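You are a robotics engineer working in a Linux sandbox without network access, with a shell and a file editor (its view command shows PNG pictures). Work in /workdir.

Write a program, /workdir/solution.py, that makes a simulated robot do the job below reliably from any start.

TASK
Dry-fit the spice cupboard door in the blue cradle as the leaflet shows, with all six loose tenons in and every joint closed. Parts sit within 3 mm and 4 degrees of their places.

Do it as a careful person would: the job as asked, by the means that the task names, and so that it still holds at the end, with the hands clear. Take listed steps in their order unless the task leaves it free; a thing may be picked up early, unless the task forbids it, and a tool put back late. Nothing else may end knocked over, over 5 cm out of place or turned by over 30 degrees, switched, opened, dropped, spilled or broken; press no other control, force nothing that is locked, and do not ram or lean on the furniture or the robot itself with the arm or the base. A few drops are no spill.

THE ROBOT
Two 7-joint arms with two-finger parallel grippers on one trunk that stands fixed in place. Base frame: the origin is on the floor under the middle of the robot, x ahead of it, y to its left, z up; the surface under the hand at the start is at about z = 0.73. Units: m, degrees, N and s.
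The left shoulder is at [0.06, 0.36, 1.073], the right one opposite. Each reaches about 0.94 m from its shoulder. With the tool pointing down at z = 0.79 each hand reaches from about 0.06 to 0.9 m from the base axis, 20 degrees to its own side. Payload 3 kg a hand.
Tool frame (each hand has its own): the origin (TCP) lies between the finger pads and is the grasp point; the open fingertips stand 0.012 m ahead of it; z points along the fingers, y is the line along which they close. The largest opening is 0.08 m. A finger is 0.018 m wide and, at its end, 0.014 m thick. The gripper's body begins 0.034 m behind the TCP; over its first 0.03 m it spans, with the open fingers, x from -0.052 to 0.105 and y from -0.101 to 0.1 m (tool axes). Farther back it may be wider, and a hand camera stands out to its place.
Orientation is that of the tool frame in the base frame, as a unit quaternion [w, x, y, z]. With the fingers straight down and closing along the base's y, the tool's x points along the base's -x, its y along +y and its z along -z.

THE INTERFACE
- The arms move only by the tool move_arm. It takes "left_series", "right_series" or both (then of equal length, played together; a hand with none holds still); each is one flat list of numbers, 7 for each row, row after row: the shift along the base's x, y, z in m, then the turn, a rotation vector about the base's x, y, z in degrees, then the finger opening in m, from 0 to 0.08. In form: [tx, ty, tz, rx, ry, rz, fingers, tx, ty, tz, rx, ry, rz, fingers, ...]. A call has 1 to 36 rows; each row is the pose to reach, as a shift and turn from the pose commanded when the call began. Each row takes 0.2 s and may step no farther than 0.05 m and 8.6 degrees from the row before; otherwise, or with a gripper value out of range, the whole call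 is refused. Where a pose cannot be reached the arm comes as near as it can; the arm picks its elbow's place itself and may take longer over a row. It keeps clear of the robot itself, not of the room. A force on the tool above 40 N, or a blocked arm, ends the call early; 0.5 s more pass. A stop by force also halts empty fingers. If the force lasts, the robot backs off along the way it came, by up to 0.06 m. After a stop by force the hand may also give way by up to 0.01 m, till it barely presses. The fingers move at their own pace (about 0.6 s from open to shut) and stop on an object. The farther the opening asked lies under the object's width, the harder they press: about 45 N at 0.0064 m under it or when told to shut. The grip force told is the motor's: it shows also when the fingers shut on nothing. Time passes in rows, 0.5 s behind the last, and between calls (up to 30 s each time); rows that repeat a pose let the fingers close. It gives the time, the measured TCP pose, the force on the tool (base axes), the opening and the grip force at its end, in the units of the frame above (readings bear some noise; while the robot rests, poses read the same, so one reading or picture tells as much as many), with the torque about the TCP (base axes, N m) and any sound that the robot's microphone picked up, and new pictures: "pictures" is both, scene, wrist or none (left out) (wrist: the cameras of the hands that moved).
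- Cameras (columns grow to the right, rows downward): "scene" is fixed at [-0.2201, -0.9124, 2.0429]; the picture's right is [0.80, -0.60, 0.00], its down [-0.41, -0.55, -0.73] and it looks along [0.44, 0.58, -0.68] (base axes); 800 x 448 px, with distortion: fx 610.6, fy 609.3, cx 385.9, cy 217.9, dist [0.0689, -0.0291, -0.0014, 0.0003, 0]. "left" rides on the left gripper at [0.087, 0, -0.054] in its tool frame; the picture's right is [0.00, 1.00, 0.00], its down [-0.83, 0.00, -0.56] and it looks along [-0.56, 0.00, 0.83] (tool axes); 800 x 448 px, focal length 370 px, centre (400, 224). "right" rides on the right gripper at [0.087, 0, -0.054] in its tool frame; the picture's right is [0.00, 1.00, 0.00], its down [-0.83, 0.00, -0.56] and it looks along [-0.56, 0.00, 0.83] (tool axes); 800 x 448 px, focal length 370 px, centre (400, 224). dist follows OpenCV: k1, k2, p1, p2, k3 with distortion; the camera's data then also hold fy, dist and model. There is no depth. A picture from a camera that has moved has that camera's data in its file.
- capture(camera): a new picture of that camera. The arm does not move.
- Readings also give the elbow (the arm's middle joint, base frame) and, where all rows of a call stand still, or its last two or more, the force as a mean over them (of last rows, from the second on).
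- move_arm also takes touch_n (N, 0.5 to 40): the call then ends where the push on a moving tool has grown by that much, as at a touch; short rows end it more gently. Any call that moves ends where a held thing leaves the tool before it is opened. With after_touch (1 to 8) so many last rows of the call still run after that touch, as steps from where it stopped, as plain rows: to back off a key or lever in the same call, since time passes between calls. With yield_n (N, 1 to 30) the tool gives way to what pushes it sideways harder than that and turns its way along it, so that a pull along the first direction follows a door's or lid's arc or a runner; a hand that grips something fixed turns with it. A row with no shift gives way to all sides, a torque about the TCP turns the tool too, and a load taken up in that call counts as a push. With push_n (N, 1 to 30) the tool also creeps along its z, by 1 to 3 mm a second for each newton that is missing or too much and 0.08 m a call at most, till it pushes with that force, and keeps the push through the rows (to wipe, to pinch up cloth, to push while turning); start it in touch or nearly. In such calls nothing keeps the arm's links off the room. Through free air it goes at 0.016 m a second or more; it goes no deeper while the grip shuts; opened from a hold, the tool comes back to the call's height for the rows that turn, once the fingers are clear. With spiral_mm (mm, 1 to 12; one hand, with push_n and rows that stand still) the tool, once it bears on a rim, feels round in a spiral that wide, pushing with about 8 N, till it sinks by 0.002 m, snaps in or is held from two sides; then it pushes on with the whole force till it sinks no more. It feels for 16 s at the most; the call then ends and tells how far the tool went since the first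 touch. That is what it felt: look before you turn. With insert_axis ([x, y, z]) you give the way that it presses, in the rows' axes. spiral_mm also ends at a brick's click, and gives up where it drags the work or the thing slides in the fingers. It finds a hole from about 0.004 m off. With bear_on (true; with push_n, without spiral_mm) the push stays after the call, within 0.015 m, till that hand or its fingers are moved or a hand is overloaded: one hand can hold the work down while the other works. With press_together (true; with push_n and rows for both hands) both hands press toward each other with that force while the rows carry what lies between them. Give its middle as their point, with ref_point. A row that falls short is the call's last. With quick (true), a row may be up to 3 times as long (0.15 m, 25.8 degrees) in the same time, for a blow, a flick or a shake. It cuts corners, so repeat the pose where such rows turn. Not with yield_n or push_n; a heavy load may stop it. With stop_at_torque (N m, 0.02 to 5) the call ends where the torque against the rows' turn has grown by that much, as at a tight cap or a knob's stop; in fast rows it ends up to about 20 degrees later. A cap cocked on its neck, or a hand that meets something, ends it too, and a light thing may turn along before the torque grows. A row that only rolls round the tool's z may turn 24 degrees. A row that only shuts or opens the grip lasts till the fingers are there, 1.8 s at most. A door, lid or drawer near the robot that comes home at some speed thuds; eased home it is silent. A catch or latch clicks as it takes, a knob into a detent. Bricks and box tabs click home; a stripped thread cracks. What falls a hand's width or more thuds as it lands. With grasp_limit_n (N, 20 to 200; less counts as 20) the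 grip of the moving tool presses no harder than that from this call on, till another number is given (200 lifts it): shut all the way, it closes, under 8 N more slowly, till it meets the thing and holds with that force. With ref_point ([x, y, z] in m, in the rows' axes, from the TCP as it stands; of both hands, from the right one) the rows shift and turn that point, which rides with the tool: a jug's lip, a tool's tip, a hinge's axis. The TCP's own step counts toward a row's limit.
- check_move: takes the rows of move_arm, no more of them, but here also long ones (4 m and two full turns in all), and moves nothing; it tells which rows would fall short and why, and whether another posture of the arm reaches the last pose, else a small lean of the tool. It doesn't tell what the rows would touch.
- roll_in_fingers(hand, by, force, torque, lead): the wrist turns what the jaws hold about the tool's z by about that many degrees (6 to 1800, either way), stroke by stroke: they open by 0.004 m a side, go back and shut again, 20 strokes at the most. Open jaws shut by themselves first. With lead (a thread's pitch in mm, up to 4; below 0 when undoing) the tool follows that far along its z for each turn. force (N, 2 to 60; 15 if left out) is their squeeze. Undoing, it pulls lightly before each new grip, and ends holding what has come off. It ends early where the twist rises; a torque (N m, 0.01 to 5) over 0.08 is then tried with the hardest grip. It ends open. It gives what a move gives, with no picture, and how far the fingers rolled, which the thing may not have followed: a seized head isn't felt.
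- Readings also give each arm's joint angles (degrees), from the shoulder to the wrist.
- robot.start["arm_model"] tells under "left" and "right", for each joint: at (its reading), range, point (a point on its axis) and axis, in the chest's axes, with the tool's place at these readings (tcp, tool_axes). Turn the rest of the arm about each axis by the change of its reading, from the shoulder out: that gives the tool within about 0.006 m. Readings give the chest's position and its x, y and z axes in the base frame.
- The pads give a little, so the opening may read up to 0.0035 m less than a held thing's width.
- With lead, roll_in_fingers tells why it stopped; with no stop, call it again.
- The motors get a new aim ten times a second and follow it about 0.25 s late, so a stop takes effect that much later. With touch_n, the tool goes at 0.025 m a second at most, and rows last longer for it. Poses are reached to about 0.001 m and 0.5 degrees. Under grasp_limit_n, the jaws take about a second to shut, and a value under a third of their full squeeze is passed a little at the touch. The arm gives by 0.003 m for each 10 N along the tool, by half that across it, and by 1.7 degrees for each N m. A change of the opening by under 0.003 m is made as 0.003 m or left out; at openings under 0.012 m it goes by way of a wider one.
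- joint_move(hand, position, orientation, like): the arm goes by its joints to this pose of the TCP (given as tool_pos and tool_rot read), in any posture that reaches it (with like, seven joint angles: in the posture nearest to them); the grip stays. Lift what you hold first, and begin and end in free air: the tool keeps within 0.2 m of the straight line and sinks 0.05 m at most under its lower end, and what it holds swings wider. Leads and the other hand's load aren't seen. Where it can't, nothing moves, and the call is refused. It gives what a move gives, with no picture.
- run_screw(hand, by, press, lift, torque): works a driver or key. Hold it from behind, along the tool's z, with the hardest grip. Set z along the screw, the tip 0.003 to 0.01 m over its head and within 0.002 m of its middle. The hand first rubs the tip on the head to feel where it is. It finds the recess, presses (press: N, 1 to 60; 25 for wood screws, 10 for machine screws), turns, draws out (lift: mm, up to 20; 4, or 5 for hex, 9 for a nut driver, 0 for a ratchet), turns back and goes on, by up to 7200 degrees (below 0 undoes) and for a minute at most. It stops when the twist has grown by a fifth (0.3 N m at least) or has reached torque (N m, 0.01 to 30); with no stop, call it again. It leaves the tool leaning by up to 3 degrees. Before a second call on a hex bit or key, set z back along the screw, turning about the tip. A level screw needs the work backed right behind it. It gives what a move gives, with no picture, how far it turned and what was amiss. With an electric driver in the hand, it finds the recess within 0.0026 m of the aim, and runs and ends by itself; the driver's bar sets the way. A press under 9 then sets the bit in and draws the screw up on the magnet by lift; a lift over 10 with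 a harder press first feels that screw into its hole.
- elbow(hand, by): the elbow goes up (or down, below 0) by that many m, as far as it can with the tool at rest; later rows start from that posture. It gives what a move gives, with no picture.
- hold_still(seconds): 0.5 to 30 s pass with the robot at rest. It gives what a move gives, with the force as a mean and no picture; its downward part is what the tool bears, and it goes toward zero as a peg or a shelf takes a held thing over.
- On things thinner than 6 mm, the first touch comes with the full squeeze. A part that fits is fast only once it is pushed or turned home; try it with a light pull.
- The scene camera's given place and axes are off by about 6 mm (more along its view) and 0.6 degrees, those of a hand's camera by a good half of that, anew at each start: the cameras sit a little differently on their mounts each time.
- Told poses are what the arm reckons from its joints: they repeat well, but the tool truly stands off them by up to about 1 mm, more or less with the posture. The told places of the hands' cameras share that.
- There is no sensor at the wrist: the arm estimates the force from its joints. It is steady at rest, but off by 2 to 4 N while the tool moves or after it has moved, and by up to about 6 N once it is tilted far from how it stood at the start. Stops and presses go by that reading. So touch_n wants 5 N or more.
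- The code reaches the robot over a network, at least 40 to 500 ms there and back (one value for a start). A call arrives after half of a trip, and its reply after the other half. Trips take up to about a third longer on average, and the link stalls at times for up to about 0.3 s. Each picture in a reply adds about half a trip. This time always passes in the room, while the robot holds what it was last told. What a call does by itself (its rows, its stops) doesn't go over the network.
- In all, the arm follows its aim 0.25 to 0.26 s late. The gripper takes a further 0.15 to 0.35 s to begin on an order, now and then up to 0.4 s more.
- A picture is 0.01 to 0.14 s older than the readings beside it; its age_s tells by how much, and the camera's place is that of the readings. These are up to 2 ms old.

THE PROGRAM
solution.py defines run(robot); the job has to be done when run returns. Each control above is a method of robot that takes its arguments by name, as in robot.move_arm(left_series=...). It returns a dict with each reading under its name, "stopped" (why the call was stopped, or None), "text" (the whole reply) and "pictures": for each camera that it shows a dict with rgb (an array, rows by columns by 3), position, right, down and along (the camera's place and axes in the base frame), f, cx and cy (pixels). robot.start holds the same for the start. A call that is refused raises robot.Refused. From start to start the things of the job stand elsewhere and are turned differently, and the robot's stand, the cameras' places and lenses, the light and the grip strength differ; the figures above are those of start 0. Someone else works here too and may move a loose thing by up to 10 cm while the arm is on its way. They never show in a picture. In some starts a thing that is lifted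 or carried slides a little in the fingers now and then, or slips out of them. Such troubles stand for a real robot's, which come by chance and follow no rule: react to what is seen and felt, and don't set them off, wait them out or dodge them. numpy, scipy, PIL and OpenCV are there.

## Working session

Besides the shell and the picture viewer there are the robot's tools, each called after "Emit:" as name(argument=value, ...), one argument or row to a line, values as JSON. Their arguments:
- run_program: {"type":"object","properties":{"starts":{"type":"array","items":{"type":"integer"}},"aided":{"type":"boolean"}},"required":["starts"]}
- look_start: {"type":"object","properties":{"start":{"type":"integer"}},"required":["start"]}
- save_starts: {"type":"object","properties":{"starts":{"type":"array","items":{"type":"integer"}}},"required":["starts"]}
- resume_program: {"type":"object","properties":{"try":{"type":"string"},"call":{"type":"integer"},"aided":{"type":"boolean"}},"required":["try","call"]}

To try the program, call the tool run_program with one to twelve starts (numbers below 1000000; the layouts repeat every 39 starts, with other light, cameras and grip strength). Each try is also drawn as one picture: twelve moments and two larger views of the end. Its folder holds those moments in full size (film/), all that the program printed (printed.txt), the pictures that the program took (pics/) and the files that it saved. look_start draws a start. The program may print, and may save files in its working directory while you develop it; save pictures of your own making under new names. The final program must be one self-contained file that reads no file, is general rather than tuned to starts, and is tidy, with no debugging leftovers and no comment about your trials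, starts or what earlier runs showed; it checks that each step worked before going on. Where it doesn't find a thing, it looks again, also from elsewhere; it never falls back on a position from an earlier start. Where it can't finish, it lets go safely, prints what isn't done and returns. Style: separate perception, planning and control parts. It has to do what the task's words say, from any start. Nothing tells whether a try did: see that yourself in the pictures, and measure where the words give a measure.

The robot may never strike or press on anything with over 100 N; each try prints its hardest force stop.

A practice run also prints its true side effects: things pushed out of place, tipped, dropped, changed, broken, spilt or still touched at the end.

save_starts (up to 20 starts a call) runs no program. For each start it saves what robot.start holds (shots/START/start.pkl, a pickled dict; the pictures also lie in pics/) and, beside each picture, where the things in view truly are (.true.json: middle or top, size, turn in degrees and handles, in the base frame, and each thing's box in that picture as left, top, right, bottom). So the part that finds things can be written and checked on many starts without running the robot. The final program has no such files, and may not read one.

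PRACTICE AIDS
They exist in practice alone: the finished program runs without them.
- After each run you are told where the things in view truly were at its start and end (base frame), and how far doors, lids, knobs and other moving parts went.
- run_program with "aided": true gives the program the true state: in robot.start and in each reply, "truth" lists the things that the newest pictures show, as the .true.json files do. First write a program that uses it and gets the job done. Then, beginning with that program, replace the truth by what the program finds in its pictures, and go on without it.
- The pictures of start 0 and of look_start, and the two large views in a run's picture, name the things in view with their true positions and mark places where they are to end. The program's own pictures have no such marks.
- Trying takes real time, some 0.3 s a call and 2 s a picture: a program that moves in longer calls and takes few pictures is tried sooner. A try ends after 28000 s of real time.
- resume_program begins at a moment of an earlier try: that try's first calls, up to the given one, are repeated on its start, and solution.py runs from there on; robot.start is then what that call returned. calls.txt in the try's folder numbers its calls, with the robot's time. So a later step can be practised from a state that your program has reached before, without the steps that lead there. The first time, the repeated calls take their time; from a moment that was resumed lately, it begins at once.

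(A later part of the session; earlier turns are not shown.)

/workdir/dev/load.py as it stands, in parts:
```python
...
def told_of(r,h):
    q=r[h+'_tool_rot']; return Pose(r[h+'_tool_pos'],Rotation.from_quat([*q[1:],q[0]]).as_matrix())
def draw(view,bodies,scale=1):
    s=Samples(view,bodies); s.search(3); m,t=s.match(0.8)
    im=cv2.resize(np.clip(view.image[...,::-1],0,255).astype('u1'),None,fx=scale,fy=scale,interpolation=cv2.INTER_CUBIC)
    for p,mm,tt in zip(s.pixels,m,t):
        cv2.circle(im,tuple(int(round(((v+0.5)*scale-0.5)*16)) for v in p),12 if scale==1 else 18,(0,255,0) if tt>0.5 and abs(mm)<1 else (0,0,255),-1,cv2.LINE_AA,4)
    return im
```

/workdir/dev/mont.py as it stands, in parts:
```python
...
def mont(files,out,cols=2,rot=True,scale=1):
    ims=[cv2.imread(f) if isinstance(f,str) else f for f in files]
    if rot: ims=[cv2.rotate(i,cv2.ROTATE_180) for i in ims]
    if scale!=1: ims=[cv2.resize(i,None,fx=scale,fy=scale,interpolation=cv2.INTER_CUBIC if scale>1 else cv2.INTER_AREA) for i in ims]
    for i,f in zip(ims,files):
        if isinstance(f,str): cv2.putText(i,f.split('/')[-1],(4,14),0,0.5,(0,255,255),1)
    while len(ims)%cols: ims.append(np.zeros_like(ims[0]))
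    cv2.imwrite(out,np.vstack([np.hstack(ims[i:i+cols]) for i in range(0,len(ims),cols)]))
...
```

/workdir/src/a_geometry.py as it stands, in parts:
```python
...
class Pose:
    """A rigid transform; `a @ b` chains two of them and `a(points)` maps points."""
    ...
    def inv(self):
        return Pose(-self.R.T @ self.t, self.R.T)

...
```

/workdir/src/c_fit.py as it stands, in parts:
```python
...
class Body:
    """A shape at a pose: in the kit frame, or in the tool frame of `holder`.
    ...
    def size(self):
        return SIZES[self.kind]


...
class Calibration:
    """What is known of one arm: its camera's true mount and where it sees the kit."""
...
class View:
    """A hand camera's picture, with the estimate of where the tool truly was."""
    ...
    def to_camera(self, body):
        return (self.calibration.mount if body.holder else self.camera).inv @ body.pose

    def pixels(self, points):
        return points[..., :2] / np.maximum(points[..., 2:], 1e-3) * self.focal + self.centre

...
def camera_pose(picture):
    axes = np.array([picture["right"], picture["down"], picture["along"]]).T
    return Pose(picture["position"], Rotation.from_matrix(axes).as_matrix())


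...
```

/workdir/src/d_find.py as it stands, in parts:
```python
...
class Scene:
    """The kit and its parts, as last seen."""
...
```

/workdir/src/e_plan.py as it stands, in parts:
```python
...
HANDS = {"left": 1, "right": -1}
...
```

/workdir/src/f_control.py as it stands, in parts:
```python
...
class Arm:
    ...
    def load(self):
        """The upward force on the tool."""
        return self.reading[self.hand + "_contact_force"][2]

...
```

```bash
cd /workdir; cut -c1-230 runs/010_start58/log.txt | head -230
```

```text
 15 calibrated left 6 views 5583/0.87 mount [ 2.2 -1.9  2.2 -0.1 -0.2  0.1] kit [636.1   8.7 740.8] [-0.1 -0.1 -0. ] arm sd [0.3 0.4 0.4]
 28 calibrated right 6 views 5642/0.85 mount [ 0.2 -1.2 -0.1 -0.1  0.2  0.2] kit [636.1  10.2 740.8] [ 0.1 -0.  -0. ] arm sd [0.5 0.2 0.4]
 28 search 5s [('end rail', [-199.0, 212.0, 63.0], -117, 0), ('end rail', [-80.0, 361.0, 63.0], -50, 0)] missing ['twin rail'] leaflet [136.  72.  -9.] 0.0
 54 search 5s [] missing ['twin rail'] leaflet [136.  72.  -9.] 0.0
 55 === bottom stile at [-190.3    0. ] -> bottom stile [0. 0.] by left grasp [180.   0.   0.] [0.  0.  8.5] open 42 cost 0.0  clock 161.9 real 101
 57 look l tcp[-190.5   -0.1   80.8] arm[-0.4 -0.2  0.2] kit 338/0.88
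        bottom stile 430/1.00 at[-190.6    0.    27.2] moved[ 0.   0.3  0.3  0.  -0.   0. ] err[-0.6  0.   1.2] yaw+0 tilt0
 59 look l tcp[-190.7    0.5   35.5] arm[-0.   0.1  0.2] kit 95/1.00
        bottom stile 434/1.00 at[-190.6    0.    27. ] moved[ 0.  -0.  -0.2  0.1  0.  -0. ] err[-0.6  0.   1. ] yaw+0 tilt0
 61    settle [-0.4  0.1 -0.   0.5  0.2 -0.1] -> [-0.1  0.1 -0.  -0.2  0.1 -0.1] 2
 62    grip 0 gap 19.9 force 26.6
 65 look l tcp[ 1.   0.1 92.8] arm[ 0.4  0.7 -0.3] kit 407/0.86
        HELD bottom stile 434/1.00 at[ 1.1  0.1 84.5] moved[ 0.  -0.1  0.2  0.2  0.3  0. ] err[ 0.1 -0.9  0.5] yaw-0 tilt0
 67 look l tcp[ 0.1  0.2 70.2] arm[ 0.9  1.1 -0. ] kit 309/0.83
        HELD bottom stile 434/1.00 at[ 0.1  0.2 61.9] moved[ 0.   0.1  0.   0.2  0.  -0. ] err[ 0.1 -0.8  0.9] yaw+0 tilt0
 69    settle [-0.2 -0.2 -0.6 -0.3 -0.1  0. ] -> [ 0.3 -0.2  0.3  0.5  0.   0. ] 2
 70    lower 12.3 -> [ 0.  -0.  58.4] F[-0.8, -0.2, -2.9]
 71    lower 19.0 -> [ 0.3 -0.3 43.3] F[-1.2, 0.5, 4.5]
 72    lower -2.5 -> [ 0.3 -0.3 43.3] F[-0.5, 0.3, 1.9]
 73    grip 32 gap 31.9 force 0.1
 75 look l tcp[-0.8 -0.4 87.3] arm[ 0.3  0.7 -0.3] kit 448/0.76
        bottom stile 404/1.00 at[ 0.1  0.  34.7] moved[ 0.  -0.1  0.2  0.1 -0.  -0. ] err[0.1 0.  0.7] yaw-0 tilt0
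101 search 5s [] missing ['twin rail'] leaflet [136.  72.  -9.] 0.0
102 === tenon at [-180. -245.] -> lower left tenon [  0. 141.] by left grasp [180.   0.   0.] [ 0.   0.  15.7] open 30 cost 0.0  clock 277.1 real 197
105 look l tcp[-178.3 -244.9   85.6] arm[-0.3  1.6 -1.4] kit 583/0.76
        tenon 25/1.00 at[-180.  -244.9   24. ] moved[ 0.1 -0.  -0.  -0.4 -0.1 -0.7] err[ 0.   0.1 -0. ] yaw-1 tilt0
107 look l tcp[-179.9 -245.8   39.4] arm[-0.4  1.4 -1.2] kit 451/0.70
        tenon 43/0.53 at[-178.7 -246.6   24.1] moved[-1.7 -1.3  0.2 -3.6  0.9  2.6] err[ 1.3 -1.6  0.1] yaw+2 tilt0
107 search 2s [] missing ['twin rail', 'tenon'] leaflet [136.  72.  -9.] 0.0
107 MISHAP the tenon isn't where it was
133 search 5s [] missing ['twin rail', 'tenon'] leaflet [136.  72.  -9.] 0.0
134 === tenon at [-124.5 -245.9] -> lower left tenon [  0. 141.] by left grasp [180.   0.   0.] [ 0.   0.  15.7] open 30 cost 0.0  clock 370.6 real 277
137 look l tcp[-122.7 -246.8   84.6] arm[-0.7  1.3 -0.5] kit 776/0.79
        tenon 22/0.77 at[-125.  -246.2   24.1] moved[-0.3  0.4  0.   1.2 -0.1 -0.6] err[ 0.  -1.2  0.1] yaw+1 tilt0
139 look l tcp[-124.5 -246.6   40.2] arm[-0.9  1.  -1. ] kit 563/0.42
        tenon 34/0.53 at[-124.4 -246.3   24.1] moved[-0.2 -0.6  0.  -1.6 -0.8  7. ] err[ 0.6 -1.3  0.1] yaw+7 tilt0
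        low: kit(0,0) 563/0.42
139 search 2s [] missing ['twin rail', 'tenon', 'tenon'] leaflet [136.  72.  -9.] 0.0
139 MISHAP the tenon isn't where it was
165 search 4s [] missing ['twin rail', 'tenon', 'tenon'] leaflet [136.  72.  -9.] 0.0
165 === tenon at [-125.3 -292.5] -> lower left tenon [  0. 141.] by right grasp [  0. -10.   0.] [ 0.   0.  17.1] open 30 cost 0.4  clock 454.3 real 352
167 look r tcp[-125.9 -292.    85.5] arm[-0.2  0.1  0.9] kit 876/0.70
        tenon 24/0.96 at[-125.2 -291.3   24.1] moved[ 1.3 -0.1  0.1 -0.   0.2  0.7] err[-0.2  0.7  0.1] yaw+0 tilt0
169 look r tcp[-124.  -291.2   41.3] arm[-0.1  0.1  0.6] kit 766/0.59
        tenon 35/0.86 at[-125.  -291.5   24.2] moved[-0.2 -0.2  0.1  0.2 -0.  -0.1] err[0.  0.5 0.2] yaw+0 tilt0
171    settle [ 0.2  1.  -0.   0.1 -0.3  0.1] -> [-0.5  0.3  0.2 -0.  -0.2 -0.4] 2
172    grip 0 gap 7.3 force 26.2
176 look r tcp[  0.7 141.  119. ] arm[ 0.4 -0.6  0.4] kit 934/0.67
        HELD tenon 70/0.97 at[  0.9 142.1 102.2] moved[ 1.1 -0.2  0.2  0.3 -0.2  0. ] err[-0.1  1.1  0.2] yaw+0 tilt0
        bottom stile 218/0.97 at[ 0.  -0.1 34.7] moved[-0.1  0.1  0.1  0.  -0.  -0.2] err[ 0.  -0.1  0.7] yaw-0 tilt0
        low: end rail(-198,212) 65/0.15
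178 look r tcp[  0.8 139.2  97.6] arm[ 0.6 -0.7  0.5] kit 947/0.64
        HELD tenon 57/0.91 at[  0.9 140.6  80.2] moved[ 0.4 -0.  -0.6  0.1 -0.2  0.1] err[-0.1  0.6 -0.8] yaw-0 tilt1
        bottom stile 257/0.98 at[ 0.3 -0.4 34.9] moved[-0.3 -0.2  0.1  0.1 -0.   0.1] err[ 0.3 -0.4  0.9] yaw-0 tilt0
        low: end rail(-198,211) 44/0.02
180    settle [-0.2  0.5 -0.8  0.4  0.3 -0.1] -> [-0.5 -0.3  0.6 -0.3  0.2 -0. ] 2
181    lower 12.5 -> [  0.5 139.2  92.1] F[-4.0, -1.9, 11.9]
182    lower -5.7 -> [  0.5 139.2  92.1] F[-2.6, -0.9, 3.9]
184    lower 18.8 -> [  1.  143.9  86.8] F[-7.6, -0.2, 33.0]
185    lower -15.4 -> [  0.5 142.8  86.7] F[-2.6, 2.4, 9.4]
186    grip 20 gap 19.6 force 0.0
188 look r tcp[ -0.3 140.6 125.9] arm[ 0.4 -0.5  0.6] kit 937/0.72
        tenon 18/0.89 at[  0.6 140.4  56. ] moved[-0.2 -0.  -0.  -1.2 -0.1  0.6] err[  0.6  -5.6 -10. ] yaw+1 tilt67
        bottom stile 189/0.99 at[ 0.2 -0.1 34.9] moved[ 0.3  0.   0.1 -0.  -0.   0. ] err[-0.8 -0.1  0.9] yaw-0 tilt0
        low: end rail(-198,211) 72/0.21
215 search 4s [] missing ['twin rail', 'tenon', 'tenon'] leaflet [136.  72.  -9.] 0.0
215 === tenon at [-125.  -339.1] -> lower middle tenon [0. 0.] by right grasp [0. 0. 0.] [ 0.   0.  15.7] open 30 cost 0.0  clock 589.4 real 501
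217 look r tcp[-124.8 -339.5   83.3] arm[0.5 0.1 1.1] kit 694/0.91
        tenon 19/0.95 at[-125.3 -338.8   24.1] moved[ 0.3  0.3  0.   0.2 -0.   0.3] err[-0.3  0.2  0.1] yaw+1 tilt0
219 look r tcp[-125.1 -339.4   39.5] arm[0.4 0.1 1. ] kit 520/0.74
        tenon 37/1.00 at[-125.1 -338.3   24.1] moved[ 0.5 -0.2  0.  -0.2  0.6 -0.1] err[-0.1  0.7  0.1] yaw+1 tilt0
221    settle [-1.3 -0.1 -0.3  0.4  0.4 -0.1] -> [ 0.1  0.5 -0.2  0.  -0.2 -0.1] 2
222    grip 0 gap 7.3 force 26.1
225 look r tcp[  0.4  -2.1 116.9] arm[1.4 0.2 0.6] kit 450/0.84
        HELD tenon 68/0.96 at[  0.6  -3.  101.6] moved[-1.  -0.2  0.4  0.2 -0.2  0.1] err[-0.4 -1.   0.6] yaw-0 tilt1
        bottom stile 310/0.97 at[ 0.3 -0.1 35. ] moved[-0.  -0.1  0.1  0.   0.  -0. ] err[-0.7 -0.1  1. ] yaw-0 tilt0
227 look r tcp[ 0.3  1.7 96.3] arm[ 1.3 -0.1  0.8] kit 443/0.77
        HELD tenon 62/0.90 at[ 0.6  1.2 80.7] moved[ 0.5 -0.1 -0.2 -0.4  0.3  0.3] err[-0.4  0.2 -0.3] yaw+0 tilt1
        bottom stile 309/0.96 at[ 0.4 -0.1 35.1] moved[-0.  -0.1  0.1  0.   0.  -0. ] err[-0.6 -0.1  1.1] yaw-0 tilt0
229    settle [ 1.4  0.  -0.3 -0.5 -0.2  0.2] -> [-0.1 -0.1 -0.3  0.2 -0.1 -0.2] 2
230    lower 11.7 -> [ 0.4 -0.1 84.3] F[-1.0, -0.6, -0.1]
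231    lower 16.0 -> [ 0.7  0.8 76.8] F[-5.9, -3.9, 15.7]
232    lower 5.0 -> [ 1.   1.  73.8] F[-7.1, -3.2, 20.9]
233    lower 5.0 -> [ 0.9  1.6 69.3] F[-9.0, -2.9, 20.9]
234    lower -9.7 -> [ 0.7  0.9 69.2] F[-1.8, 0.5, 3.3]
235    grip 20 gap 20.4 force 0.0
237 look r tcp[  0.7   0.7 113.7] arm[ 0.6 -0.3  0.4] kit 596/0.80
        tenon 14/0.93 at[ 0.7  1.2 56.4] moved[ 1.3 -0.2  0.4  0.3  0.4 -0.1] err[-0.3  1.2 -1.6] yaw-0 tilt0
        bottom stile 385/1.00 at[ 0.3 -0.1 35.2] moved[ 0.   0.1  0.1 -0.   0.   0.1] err[0.3 0.9 1.2] yaw-0 tilt0
263 search 5s [] missing ['twin rail', 'tenon', 'tenon'] leaflet [136.  72.  -9.] 0.0
264 === tenon at [-180.6 -290.2] -> lower right tenon [   0. -141.] by left grasp [180. -20.   0.] [ 0.   0.  18.1] open 30 cost 1.8  clock 711.6 real 602
267 look l tcp[-179.3 -291.    88.7] arm[-1.7  1.1 -0.8] kit 724/0.82
        tenon 23/0.91 at[-179.7 -293.5   24.5] moved[-3.3 -0.8  0.2  0.2 -0.1 -0.8] err[ 0.3 -1.5  0.5] yaw+1 tilt0
269 look l tcp[-180.  -293.3   42.4] arm[-0.9  0.7 -0.8] kit 790/0.48
        tenon 47/0.49 at[-177.7 -294.3   24.8] moved[-0.8 -2.   0.2 -7.2  1.5  1.6] err[ 2.3 -2.3  0.8] yaw+2 tilt0
        low: kit(0,0) 790/0.48
269 search 2s [] missing ['twin rail', 'tenon', 'tenon', 'tenon'] leaflet [136.  72.  -9.] 0.0
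269 MISHAP the tenon isn't where it was
295 search 4s [] missing ['twin rail', 'tenon', 'tenon', 'tenon'] leaflet [136.  72.  -9.] 0.0
295 === tenon at [-179.9 -338.3] -> lower right tenon [   0. -141.] by right grasp [ 0. 20.  0.] [ 0.   0.  18.1] open 30 cost 1.8  clock 797.4 real 667
297 look r tcp[-179.6 -339.6   87.5] arm[ 1.3 -0.2 -0. ] kit 516/0.87
        tenon 13/1.00 at[-179.9 -338.2   24.1] moved[ 0.1  0.  -0.  -0.7  0.  -1.1] err[0.1 0.8 0.1] yaw-1 tilt0
299 look r tcp[-179.8 -337.8   41.6] arm[1.2 0.3 0.4] kit 411/0.77
        tenon 32/0.91 at[-180.2 -338.4   24.1] moved[-0.2  0.4  0.   0.   0.   1.7] err[-0.2  0.6  0.1] yaw+1 tilt0
301    settle [ 0.8  0.4 -0.4  0.2 -0.1 -1.6] -> [-0.3  0.6  0.1  0.   0.1  0.4] 2
302    grip 0 gap 7.3 force 26.1
305 look r tcp[   0.5 -143.4  120. ] arm[ 1.1 -0.   1.1] kit 921/0.60
        HELD tenon 63/1.00 at[   0.8 -142.8  101.2] moved[ 0.7 -0.3 -0.7  0.1  2.   0. ] err[-0.2  1.2 -0.8] yaw-0 tilt1
        bottom stile 119/0.83 at[ 0.6 -1.1 35.2] moved[-1.  -0.4  0.  -0.1  0.  -0.1] err[ 0.6 -0.1  1.2] yaw-0 tilt0
307 look r tcp[  -0.6 -142.7   99.4] arm[1.1 0.2 1.2] kit 853/0.66
        HELD tenon 49/0.98 at[  -0.4 -141.5   80.8] moved[-0.2  0.1  0.1  0.2  0.2  0.2] err[-0.4  1.5 -1.2] yaw+0 tilt2
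        bottom stile 85/0.94 at[ 0.6 -1.2 35.3] moved[-0.   0.1  0.1 -0.3  0.   0. ] err[ 0.6 -0.2  1.3] yaw-0 tilt0
309    settle [ 0.7 -0.4 -0.   0.1 -0.   0.4] -> [-0.2  0.1  0.7 -0.1 -0.5  0.3] 2
310    lower 12.7 -> [   0.4 -142.8   92.8] F[-0.4, -0.3, 10.8]
311    lower -5.2 -> [  -0.6 -143.2   93. ] F[1.8, 0.1, 0.4]
313    lower 3.0 -> [  -0.1 -142.    74. ] F[-2.2, -2.2, 15.9]
314    lower -1.4 -> [   0.1 -141.9   74. ] F[-2.4, -2.1, 12.7]
315    grip 20 gap 20.4 force 0.0
317 look r tcp[  -0.7 -141.5  113.7] arm[1.6 0.3 1.2] kit 927/0.62
        tenon 4/1.00 at[   0.3 -141.5   56.1] moved[ 0.6 -0.2  0.1  0.1  0.4  0.9] err[-0.7  0.5 -1.9] yaw+1 tilt1
        bottom stile 177/0.97 at[ 0.5 -1.4 35.3] moved[-0.2  0.1  0.   0.1  0.   0.1] err[ 0.5 -0.4  1.3] yaw-0 tilt0
343 search 5s [] missing ['twin rail', 'tenon', 'tenon', 'tenon'] leaflet [136.  72.  -9.] 0.0
344 === end rail at [-79.5 361.4] -> left rail [  0. 141.] by left grasp [0. 0. 0.] [ 0.   0.  48.5] open 42 cost 0.0  clock 937.0 real 815
346 look l tcp[-79.1 360.9 155.7] arm[-0.6  0.2  0.2] kit 736/0.89
        end rail 203/0.95 at[-78.7 361.2  63. ] moved[ 0.7  0.5  0.3 -0.1  0.1  0.3]
        low: top stile(-120,0) 59/0.00
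348 look l tcp[-78.1 361.5 111.1] arm[-0.6  0.2  0.5] kit 552/0.91
        end rail 198/0.89 at[-79.1 361.2  63.1] moved[-0.2 -0.3  0.1 -0.   0.  -0.6]
        low: top stile(-120,0) 39/0.00
350    settle [ 0.3 -0.9 -0.5  0.1  0.3  0.5] -> [ 0.1  0.  -0.5 -0.2  0.2 -0. ] 2
351    grip 0 gap 19.9 force 25.8
354 look l tcp[ -0.5 140.5 212. ] arm[-0.1 -0.7 -0.8] kit 672/0.89
        HELD end rail 191/0.82 at[  0.2 140.3 163.6] moved[ 0.2  0.2  0.1 -0.1  0.5  0.7]
        tenon 1/1.00 at[  0.3 140.5  55.9] moved[ 0.1  0.4  0.  -0.3  0.   0.5] err[  0.3  -4.5 -10.1] yaw+1 tilt54
        bottom stile 35/0.83 at[ 0.3 -0.7 35.3] moved[ 0.3  0.1  0.   0.2 -0.   0.1] err[0.3 0.3 1.3] yaw+0 tilt0
        low: end rail(-198,212) 28/0.32
356 look l tcp[  0.3 141.9 193.8] arm[-0.  -0.6 -0.6] kit 684/0.82
        HELD end rail 190/0.88 at[  0.6 141.7 145.1] moved[ 0.   0.1 -0.3  0.1  0.4  0.2]
        tenon 0/0.00 at[  0.3 140.5  55.9] moved[0. 0. 0. 0. 0. 0.] err[ 0.3 -3.5 -9.1] yaw+0 tilt68
        bottom stile 25/0.92 at[ 0.4 -0.7 35.3] moved[ 0.  -0.1 -0.   0.1  0.   0. ] err[-0.6  0.3  1.3] yaw+0 tilt0
        low: end rail(-198,212) 27/0.41
358    settle [-0.5 -0.8  2.6  0.  -0.8  0.6] -> [-0.2  0.3 -1.7 -0.3  0.2 -0.2] 2
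359    lower 10.3 -> [  0.4 139.3 188.7] F[-0.7, -0.5, 20.6]
360    lower -9.5 -> [ -0.1 140.5 189.3] F[0.3, -1.9, 3.2]
364 look l tcp[ -0.2 141.5 191.9] arm[-0.1 -0.3 -0.6] kit 681/0.83
        HELD end rail 184/0.54 at[  0.1 142.4 145.7] moved[-1.9 -0.1  2.5 -0.   0.2 -0.5]
        tenon 0/0.00 at[  0.3 140.5  55.9] moved[0. 0. 0. 0. 0. 0.] err[  0.3  -4.5 -10.1] yaw+2 tilt72
        bottom stile 25/0.68 at[ 0.2  0.3 35.3] moved[ 1.   0.2 -0.  -0.1  0.   0.1] err[0.2 0.3 1.3] yaw+0 tilt0
        low: end rail(-199,210) 27/0.44
366    settle [-1.8 -0.2  3.2  0.2 -0.1 -0.5] -> [-0.3 -0.1  0.9  0.  -0.2 -0. ] 2
367    lower 12.9 -> [  0.6 136.6 185.1] F[-1.0, -2.7, 17.6]
368    lower -8.4 -> [  0.4 138.1 185.8] F[-0.3, -3.1, 3.1]
372 look l tcp[ -0.7 140.1 189.3] arm[ 0.1 -0.5 -0.8] kit 681/0.83
        HELD end rail 192/0.74 at[ -0.7 145.3 143. ] moved[-4.3 -0.2 -0.1 -0.2  5.  -0.1]
        tenon 0/0.00 at[  0.3 140.5  55.9] moved[0. 0. 0. 0. 0. 0.] err[  0.3  -5.5 -11.1] yaw+1 tilt75
        bottom stile 9/0.33 at[ 0.4  2.1 35.3] moved[ 1.9 -0.2  0.   0.1  0.  -0.1] err[0.4 2.1 1.3] yaw+0 tilt0
374    settle [-0.6  0.3  0.3 -0.2 -5.1 -0.2] -> [ 0.4 -0.1  0.5  0.2 -0.   0.3] 2
375    lower 12.6 -> [  0.3 138.6 185. ] F[-1.6, -0.5, 14.4]
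376    lower -8.0 -> [  0.  139.3 185.6] F[0.4, -0.5, 1.4]
379 end real 1048
```

View /workdir/runs/010_start58/film.png

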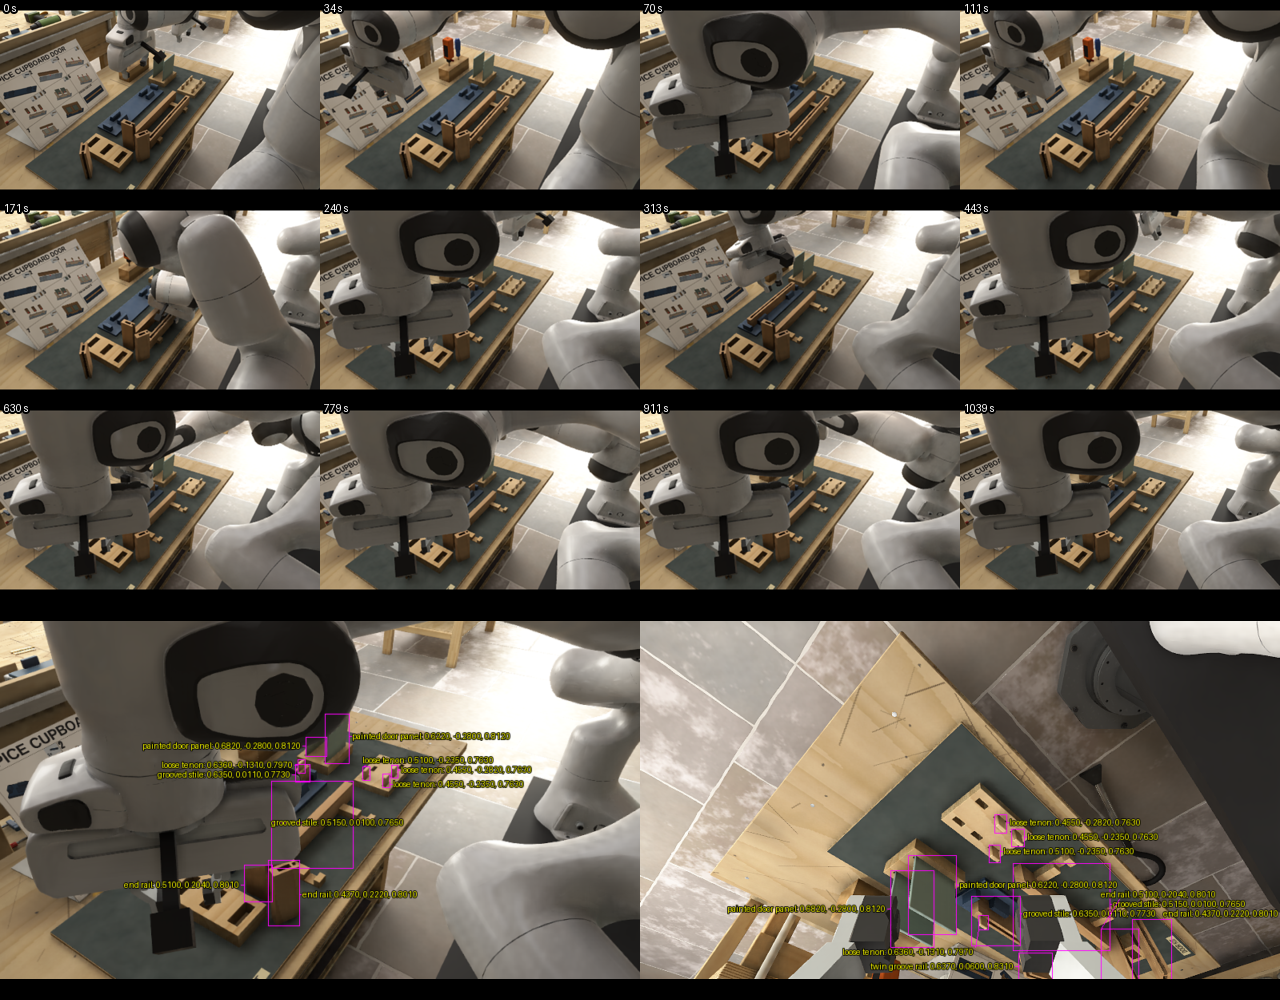

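```bash
cd /workdir; cat >> dev/load.py <<'E'
from mont import mont
class Run:
    def __init__(s,name):
        s.dir=glob.glob(f'/workdir/runs/{name}*')[0]; s.log=pickle.load(open(s.dir+'/log.pkl','rb')); s.looks={l['call']:l for l in s.log['looks']}
        st=s.log['start']; s.cal={h:Calibration(told_of(st,h).inv@camera_pose(st['pictures'][h])) for h in HANDS}
        s.origin=s.log.get('origin')
        for l in s.log['looks']: s.cal[l['hand']].mount=Pose(*l['mount']); s.cal[l['hand']].kit=Pose(*l['kit'])
    def reply(s,n): return s.log['calls'][n-1][2]
    def picture_calls(s): return [i+1 for i,c in enumerate(s.log['calls']) if c[2]['pictures']]
    def view(s,n):
        r=s.reply(n); (h,p),=r['pictures'].items(); p=dict(p,rgb=cv2.imread(f'{s.dir}/pics/{n:03d}_{h}.png')[...,::-1])
        v=View(p,h,told_of(r,h),r[h+'_finger_gap'],s.cal[h]); v.call=n; return v
    def state(s,n,when='before'):
        l=s.looks[n]; v=s.view(n); sc=Scene(); sc.parts=[]; focus=[]
        s.cal[v.hand].mount=Pose(*l['mount']); s.cal[v.hand].kit=Pose(*l['kit'])
        for k,p,play,holder,f,*more in l[when]:
            b=Body(k,Pose(*p),play); b.holder=holder; sc.parts.append(b)
            if f: focus.append(b)
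        if when=='after': v.arm_error=Pose(*l['arm_error'])
        return v,sc,focus
def crop(v,sc,body,scale=3,size=(260,220)):
    im=draw(v,[sc.kit]+[b for b in sc.parts if b.holder in (None,v.hand)],scale)
    c=v.pixels(v.to_camera(body).t[None])[0]; x0=int(np.clip(c[0]-size[0]/2,0,800-size[0])); y0=int(np.clip(c[1]-size[1]/2,0,448-size[1]))
    return im[y0*scale:(y0+size[1])*scale,x0*scale:(x0+size[0])*scale].copy()
E
cat mont.py; cat > /tmp/t.py <<'E'
exec(open('/workdir/dev/load.py').read())
R=Run('010'); ims=[]
for n in (105,107,169,178,188,307):
    v,sc,f=R.state(n,'after'); ims.append(crop(v,sc,f[0],2,(300,300)))
mont(ims,'/workdir/v/a.png',3)
E
python3 /tmp/t.py
```

```text
import cv2,sys,numpy as np
def mont(files,out,cols=2,rot=True,scale=1):
    ims=[cv2.imread(f) if isinstance(f,str) else f for f in files]
    if rot: ims=[cv2.rotate(i,cv2.ROTATE_180) for i in ims]
    if scale!=1: ims=[cv2.resize(i,None,fx=scale,fy=scale,interpolation=cv2.INTER_CUBIC if scale>1 else cv2.INTER_AREA) for i in ims]
    for i,f in zip(ims,files):
        if isinstance(f,str): cv2.putText(i,f.split('/')[-1],(4,14),0,0.5,(0,255,255),1)
    while len(ims)%cols: ims.append(np.zeros_like(ims[0]))
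    cv2.imwrite(out,np.vstack([np.hstack(ims[i:i+cols]) for i in range(0,len(ims),cols)]))
if __name__=='__main__':
    mont(sys.argv[4:],sys.argv[1],int(sys.argv[2]),True,float(sys.argv[3]))[ WARN:0@0.475] global loadsave.cpp:275 findDecoder imread_('/workdir/runs/010_start58/pics/178_right.png'): can't open/read file: check file path/integrity
Traceback (most recent call last):
  File "/tmp/t.py", line 4, in <module>
    v,sc,f=R.state(n,'after'); ims.append(crop(v,sc,f[0],2,(300,300)))
           ~~~~~~~^^^^^^^^^^^
  File "<string>", line 34, in state
  File "<string>", line 31, in view
TypeError: 'NoneType' object is not subscriptable
```

View /workdir/v/a.png

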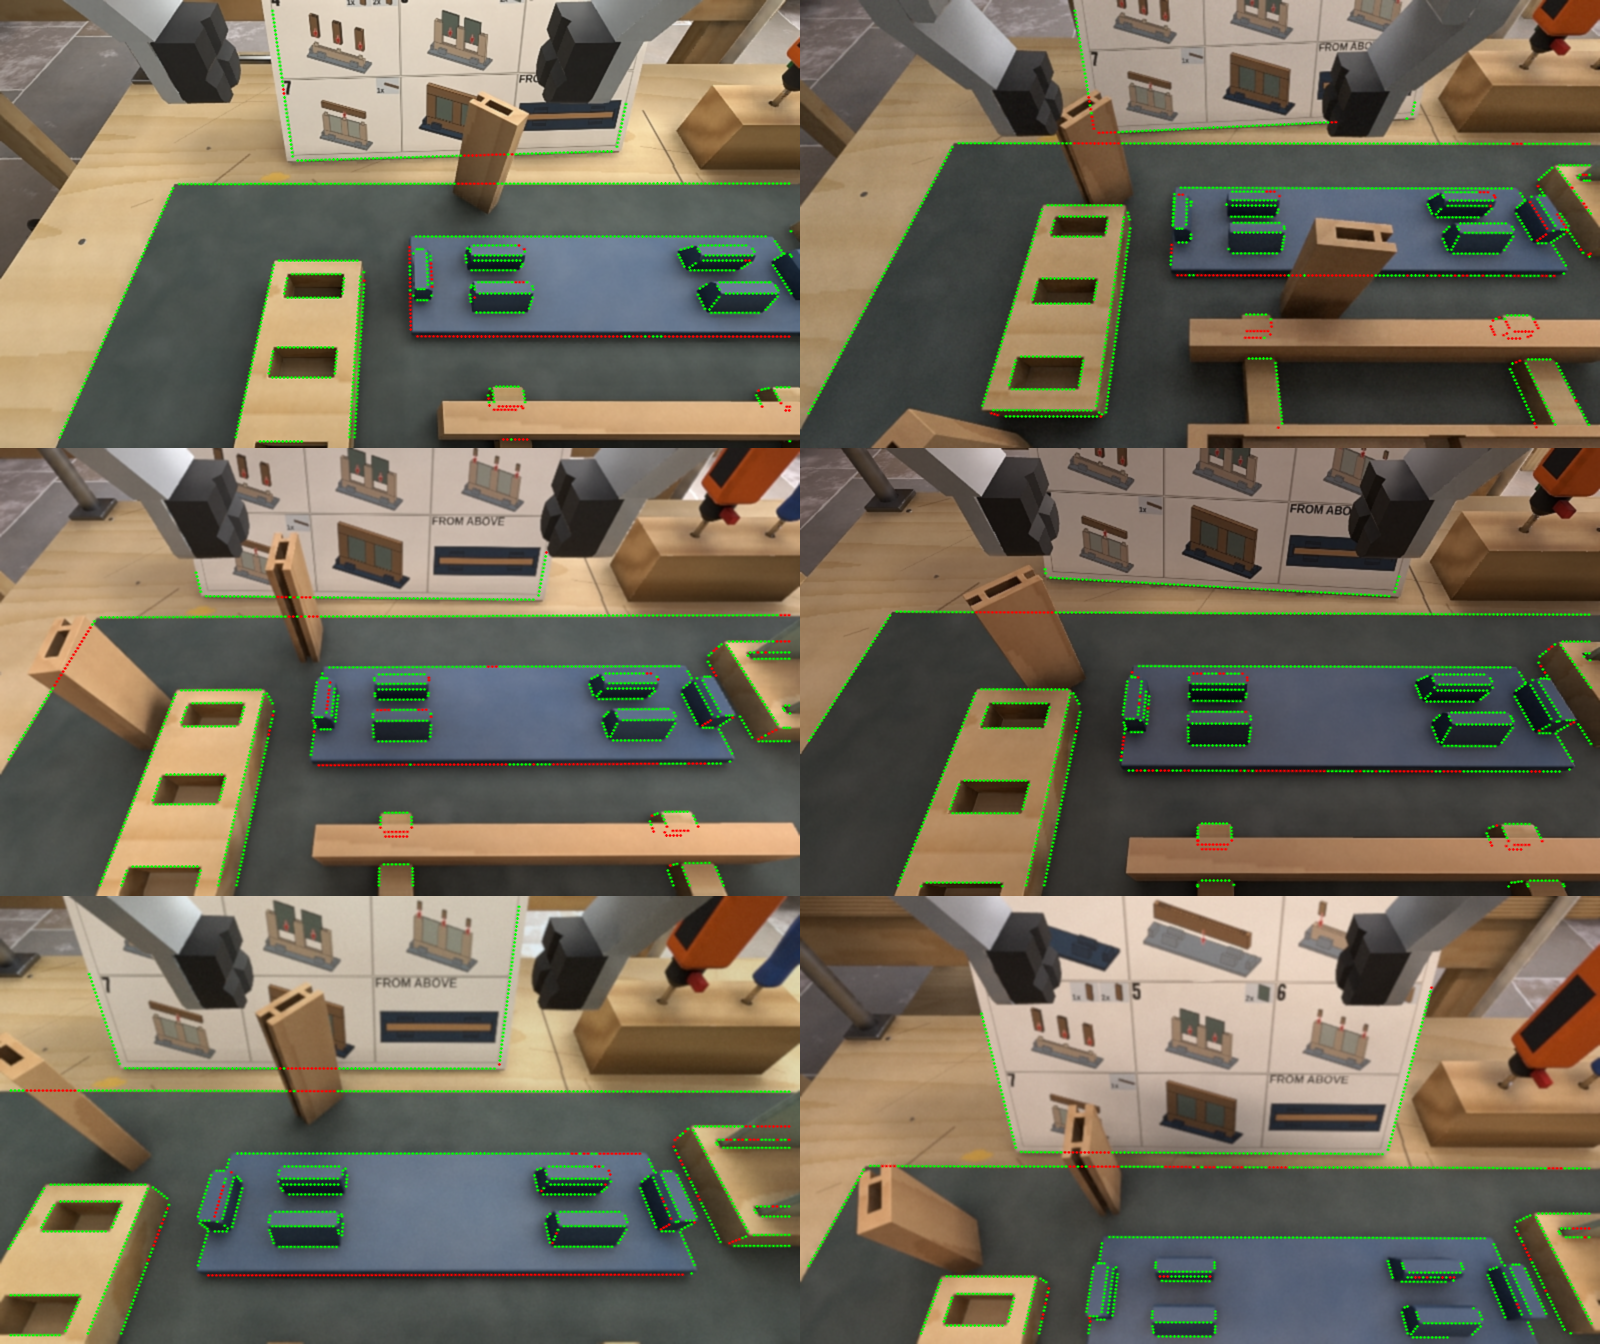

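```bash
cd /workdir; ls runs/010_start58/pics/*.png | wc -l; ls runs/010_start58/pics/*.png | xargs -n1 basename | tr '\n' ' '; ls -la runs/010_start58
```

```text
144
000_left.png 000_right.png 000_scene.png 004_left.png 007_left.png 009_left.png 012_left.png 016_left.png 019_left.png 021_left.png 026_right.png 029_right.png 032_right.png 035_right.png 038_right.png 040_right.png 045_left.png 048_left.png 051_left.png 054_left.png 057_left.png 059_left.png 063_right.png 066_right.png 068_right.png 071_right.png 073_right.png 076_right.png 080_left.png 082_left.png 090_left.png 092_left.png 101_left.png 105_left.png 107_left.png 110_left.png 112_left.png 115_left.png 117_left.png 121_right.png 123_right.png 125_right.png 128_right.png 130_right.png 132_right.png 137_left.png 139_left.png 143_left.png 145_left.png 147_left.png 150_left.png 152_left.png 154_left.png 158_right.png 160_right.png 162_right.png 164_right.png 167_right.png 169_right.png 174_left.png 176_left.png 179_left.png 181_left.png 184_left.png 186_left.png 188_left.png 191_left.png 194_right.png 196_right.png 198_right.png 201_right.png 203_right.png 205_right.png 207_right.png 210_right.png 217_right.png 219_right.png 230_right.png 234_left.png 236_left.png 239_left.png 241_left.png 243_left.png 245_left.png 248_right.png 251_right.png 253_right.png 255_right.png 257_right.png 259_right.png 262_right.png 264_right.png 270_right.png 272_right.png 282_right.png 286_left.png 288_left.png 290_left.png 292_left.png 294_left.png 297_left.png 300_right.png 302_right.png 304_right.png 306_right.png 308_right.png 311_right.png 315_left.png 317_left.png 320_left.png 322_left.png 325_left.png 327_left.png 329_left.png 331_left.png 334_right.png 336_right.png 339_right.png 341_right.png 343_right.png 345_right.png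 347_right.png 349_right.png 356_right.png 358_right.png 368_right.png 371_left.png 374_left.png 376_left.png 378_left.png 380_left.png 382_left.png 385_right.png 387_right.png 389_right.png 392_right.png 394_right.png 396_right.png 399_left.png 401_left.png 407_left.png 409_left.png 418_left.png 426_left.png total 3700
drwxr-xr-x  4 agent agent    4096 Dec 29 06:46 .
drwxr-xr-x 10 agent agent    4096 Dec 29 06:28 ..
-rw-r--r--  1 agent agent    7825 Jan  1  1970 calls.txt
drwxr-xr-x  2 agent agent    4096 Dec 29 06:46 film
-rw-r--r--  1 agent agent 1610915 Jan  1  1970 film.png
-rw-r--r--  1 agent agent 2050020 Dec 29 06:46 log.pkl
-rw-r--r--  1 agent agent   13359 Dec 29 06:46 log.txt
drwxr-xr-x  2 agent agent   12288 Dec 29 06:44 pics
-rw-r--r--  1 agent agent     274 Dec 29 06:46 printed.txt
-rw-r--r--  1 agent agent   66138 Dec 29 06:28 solution.py
```

```bash
cd /workdir; python3 - <<'E'
p='dev/load.py'; s=open(p).read()
s=s.replace("        s.origin=s.log.get('origin')\n","        s.origin=s.log.get('origin')\n        F=sorted([f for f in glob.glob(s.dir+'/pics/*.png') if '/000_' not in f],key=lambda f:int(f.split('/')[-1].split('_')[0])); s.files=dict(zip(s.picture_calls(),F))\n")
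s=s.replace("cv2.imread(f'{s.dir}/pics/{n:03d}_{h}.png')","cv2.imread(s.files[n])")
open(p,'w').write(s)
E
python3 /tmp/t.py; sed -n 1,40p runs/010_start58/calls.txt | tr '\n' ';'
```

```text
1 3.1 s move_arm;2 5.3 s move_arm;3 6.3 s move_arm;4 11.6 s move_arm;5 12.6 s move_arm;6 15.8 s move_arm;7 16.9 s move_arm;8 21.4 s move_arm;9 22.4 s move_arm;10 27.8 s move_arm;11 28.9 s move_arm;12 33.6 s move_arm;13 34.6 s move_arm;14 38.4 s move_arm;15 39.5 s move_arm;16 44.5 s move_arm;17 47.9 s move_arm;18 48.9 s move_arm;19 52.1 s move_arm;20 53.1 s move_arm;21 57.7 s move_arm;22 58.7 s move_arm;23 64.1 s move_arm;24 65.1 s move_arm;25 69.9 s move_arm;26 70.9 s move_arm;27 74.7 s move_arm;28 75.7 s move_arm;29 86.1 s move_arm;30 89.3 s move_arm;31 90.3 s move_arm;32 93.5 s move_arm;33 94.5 s move_arm;34 99.1 s move_arm;35 100.1 s move_arm;36 105.5 s move_arm;37 106.5 s move_arm;38 111.3 s move_arm;39 112.3 s move_arm;40 116.1 s move_arm;
```

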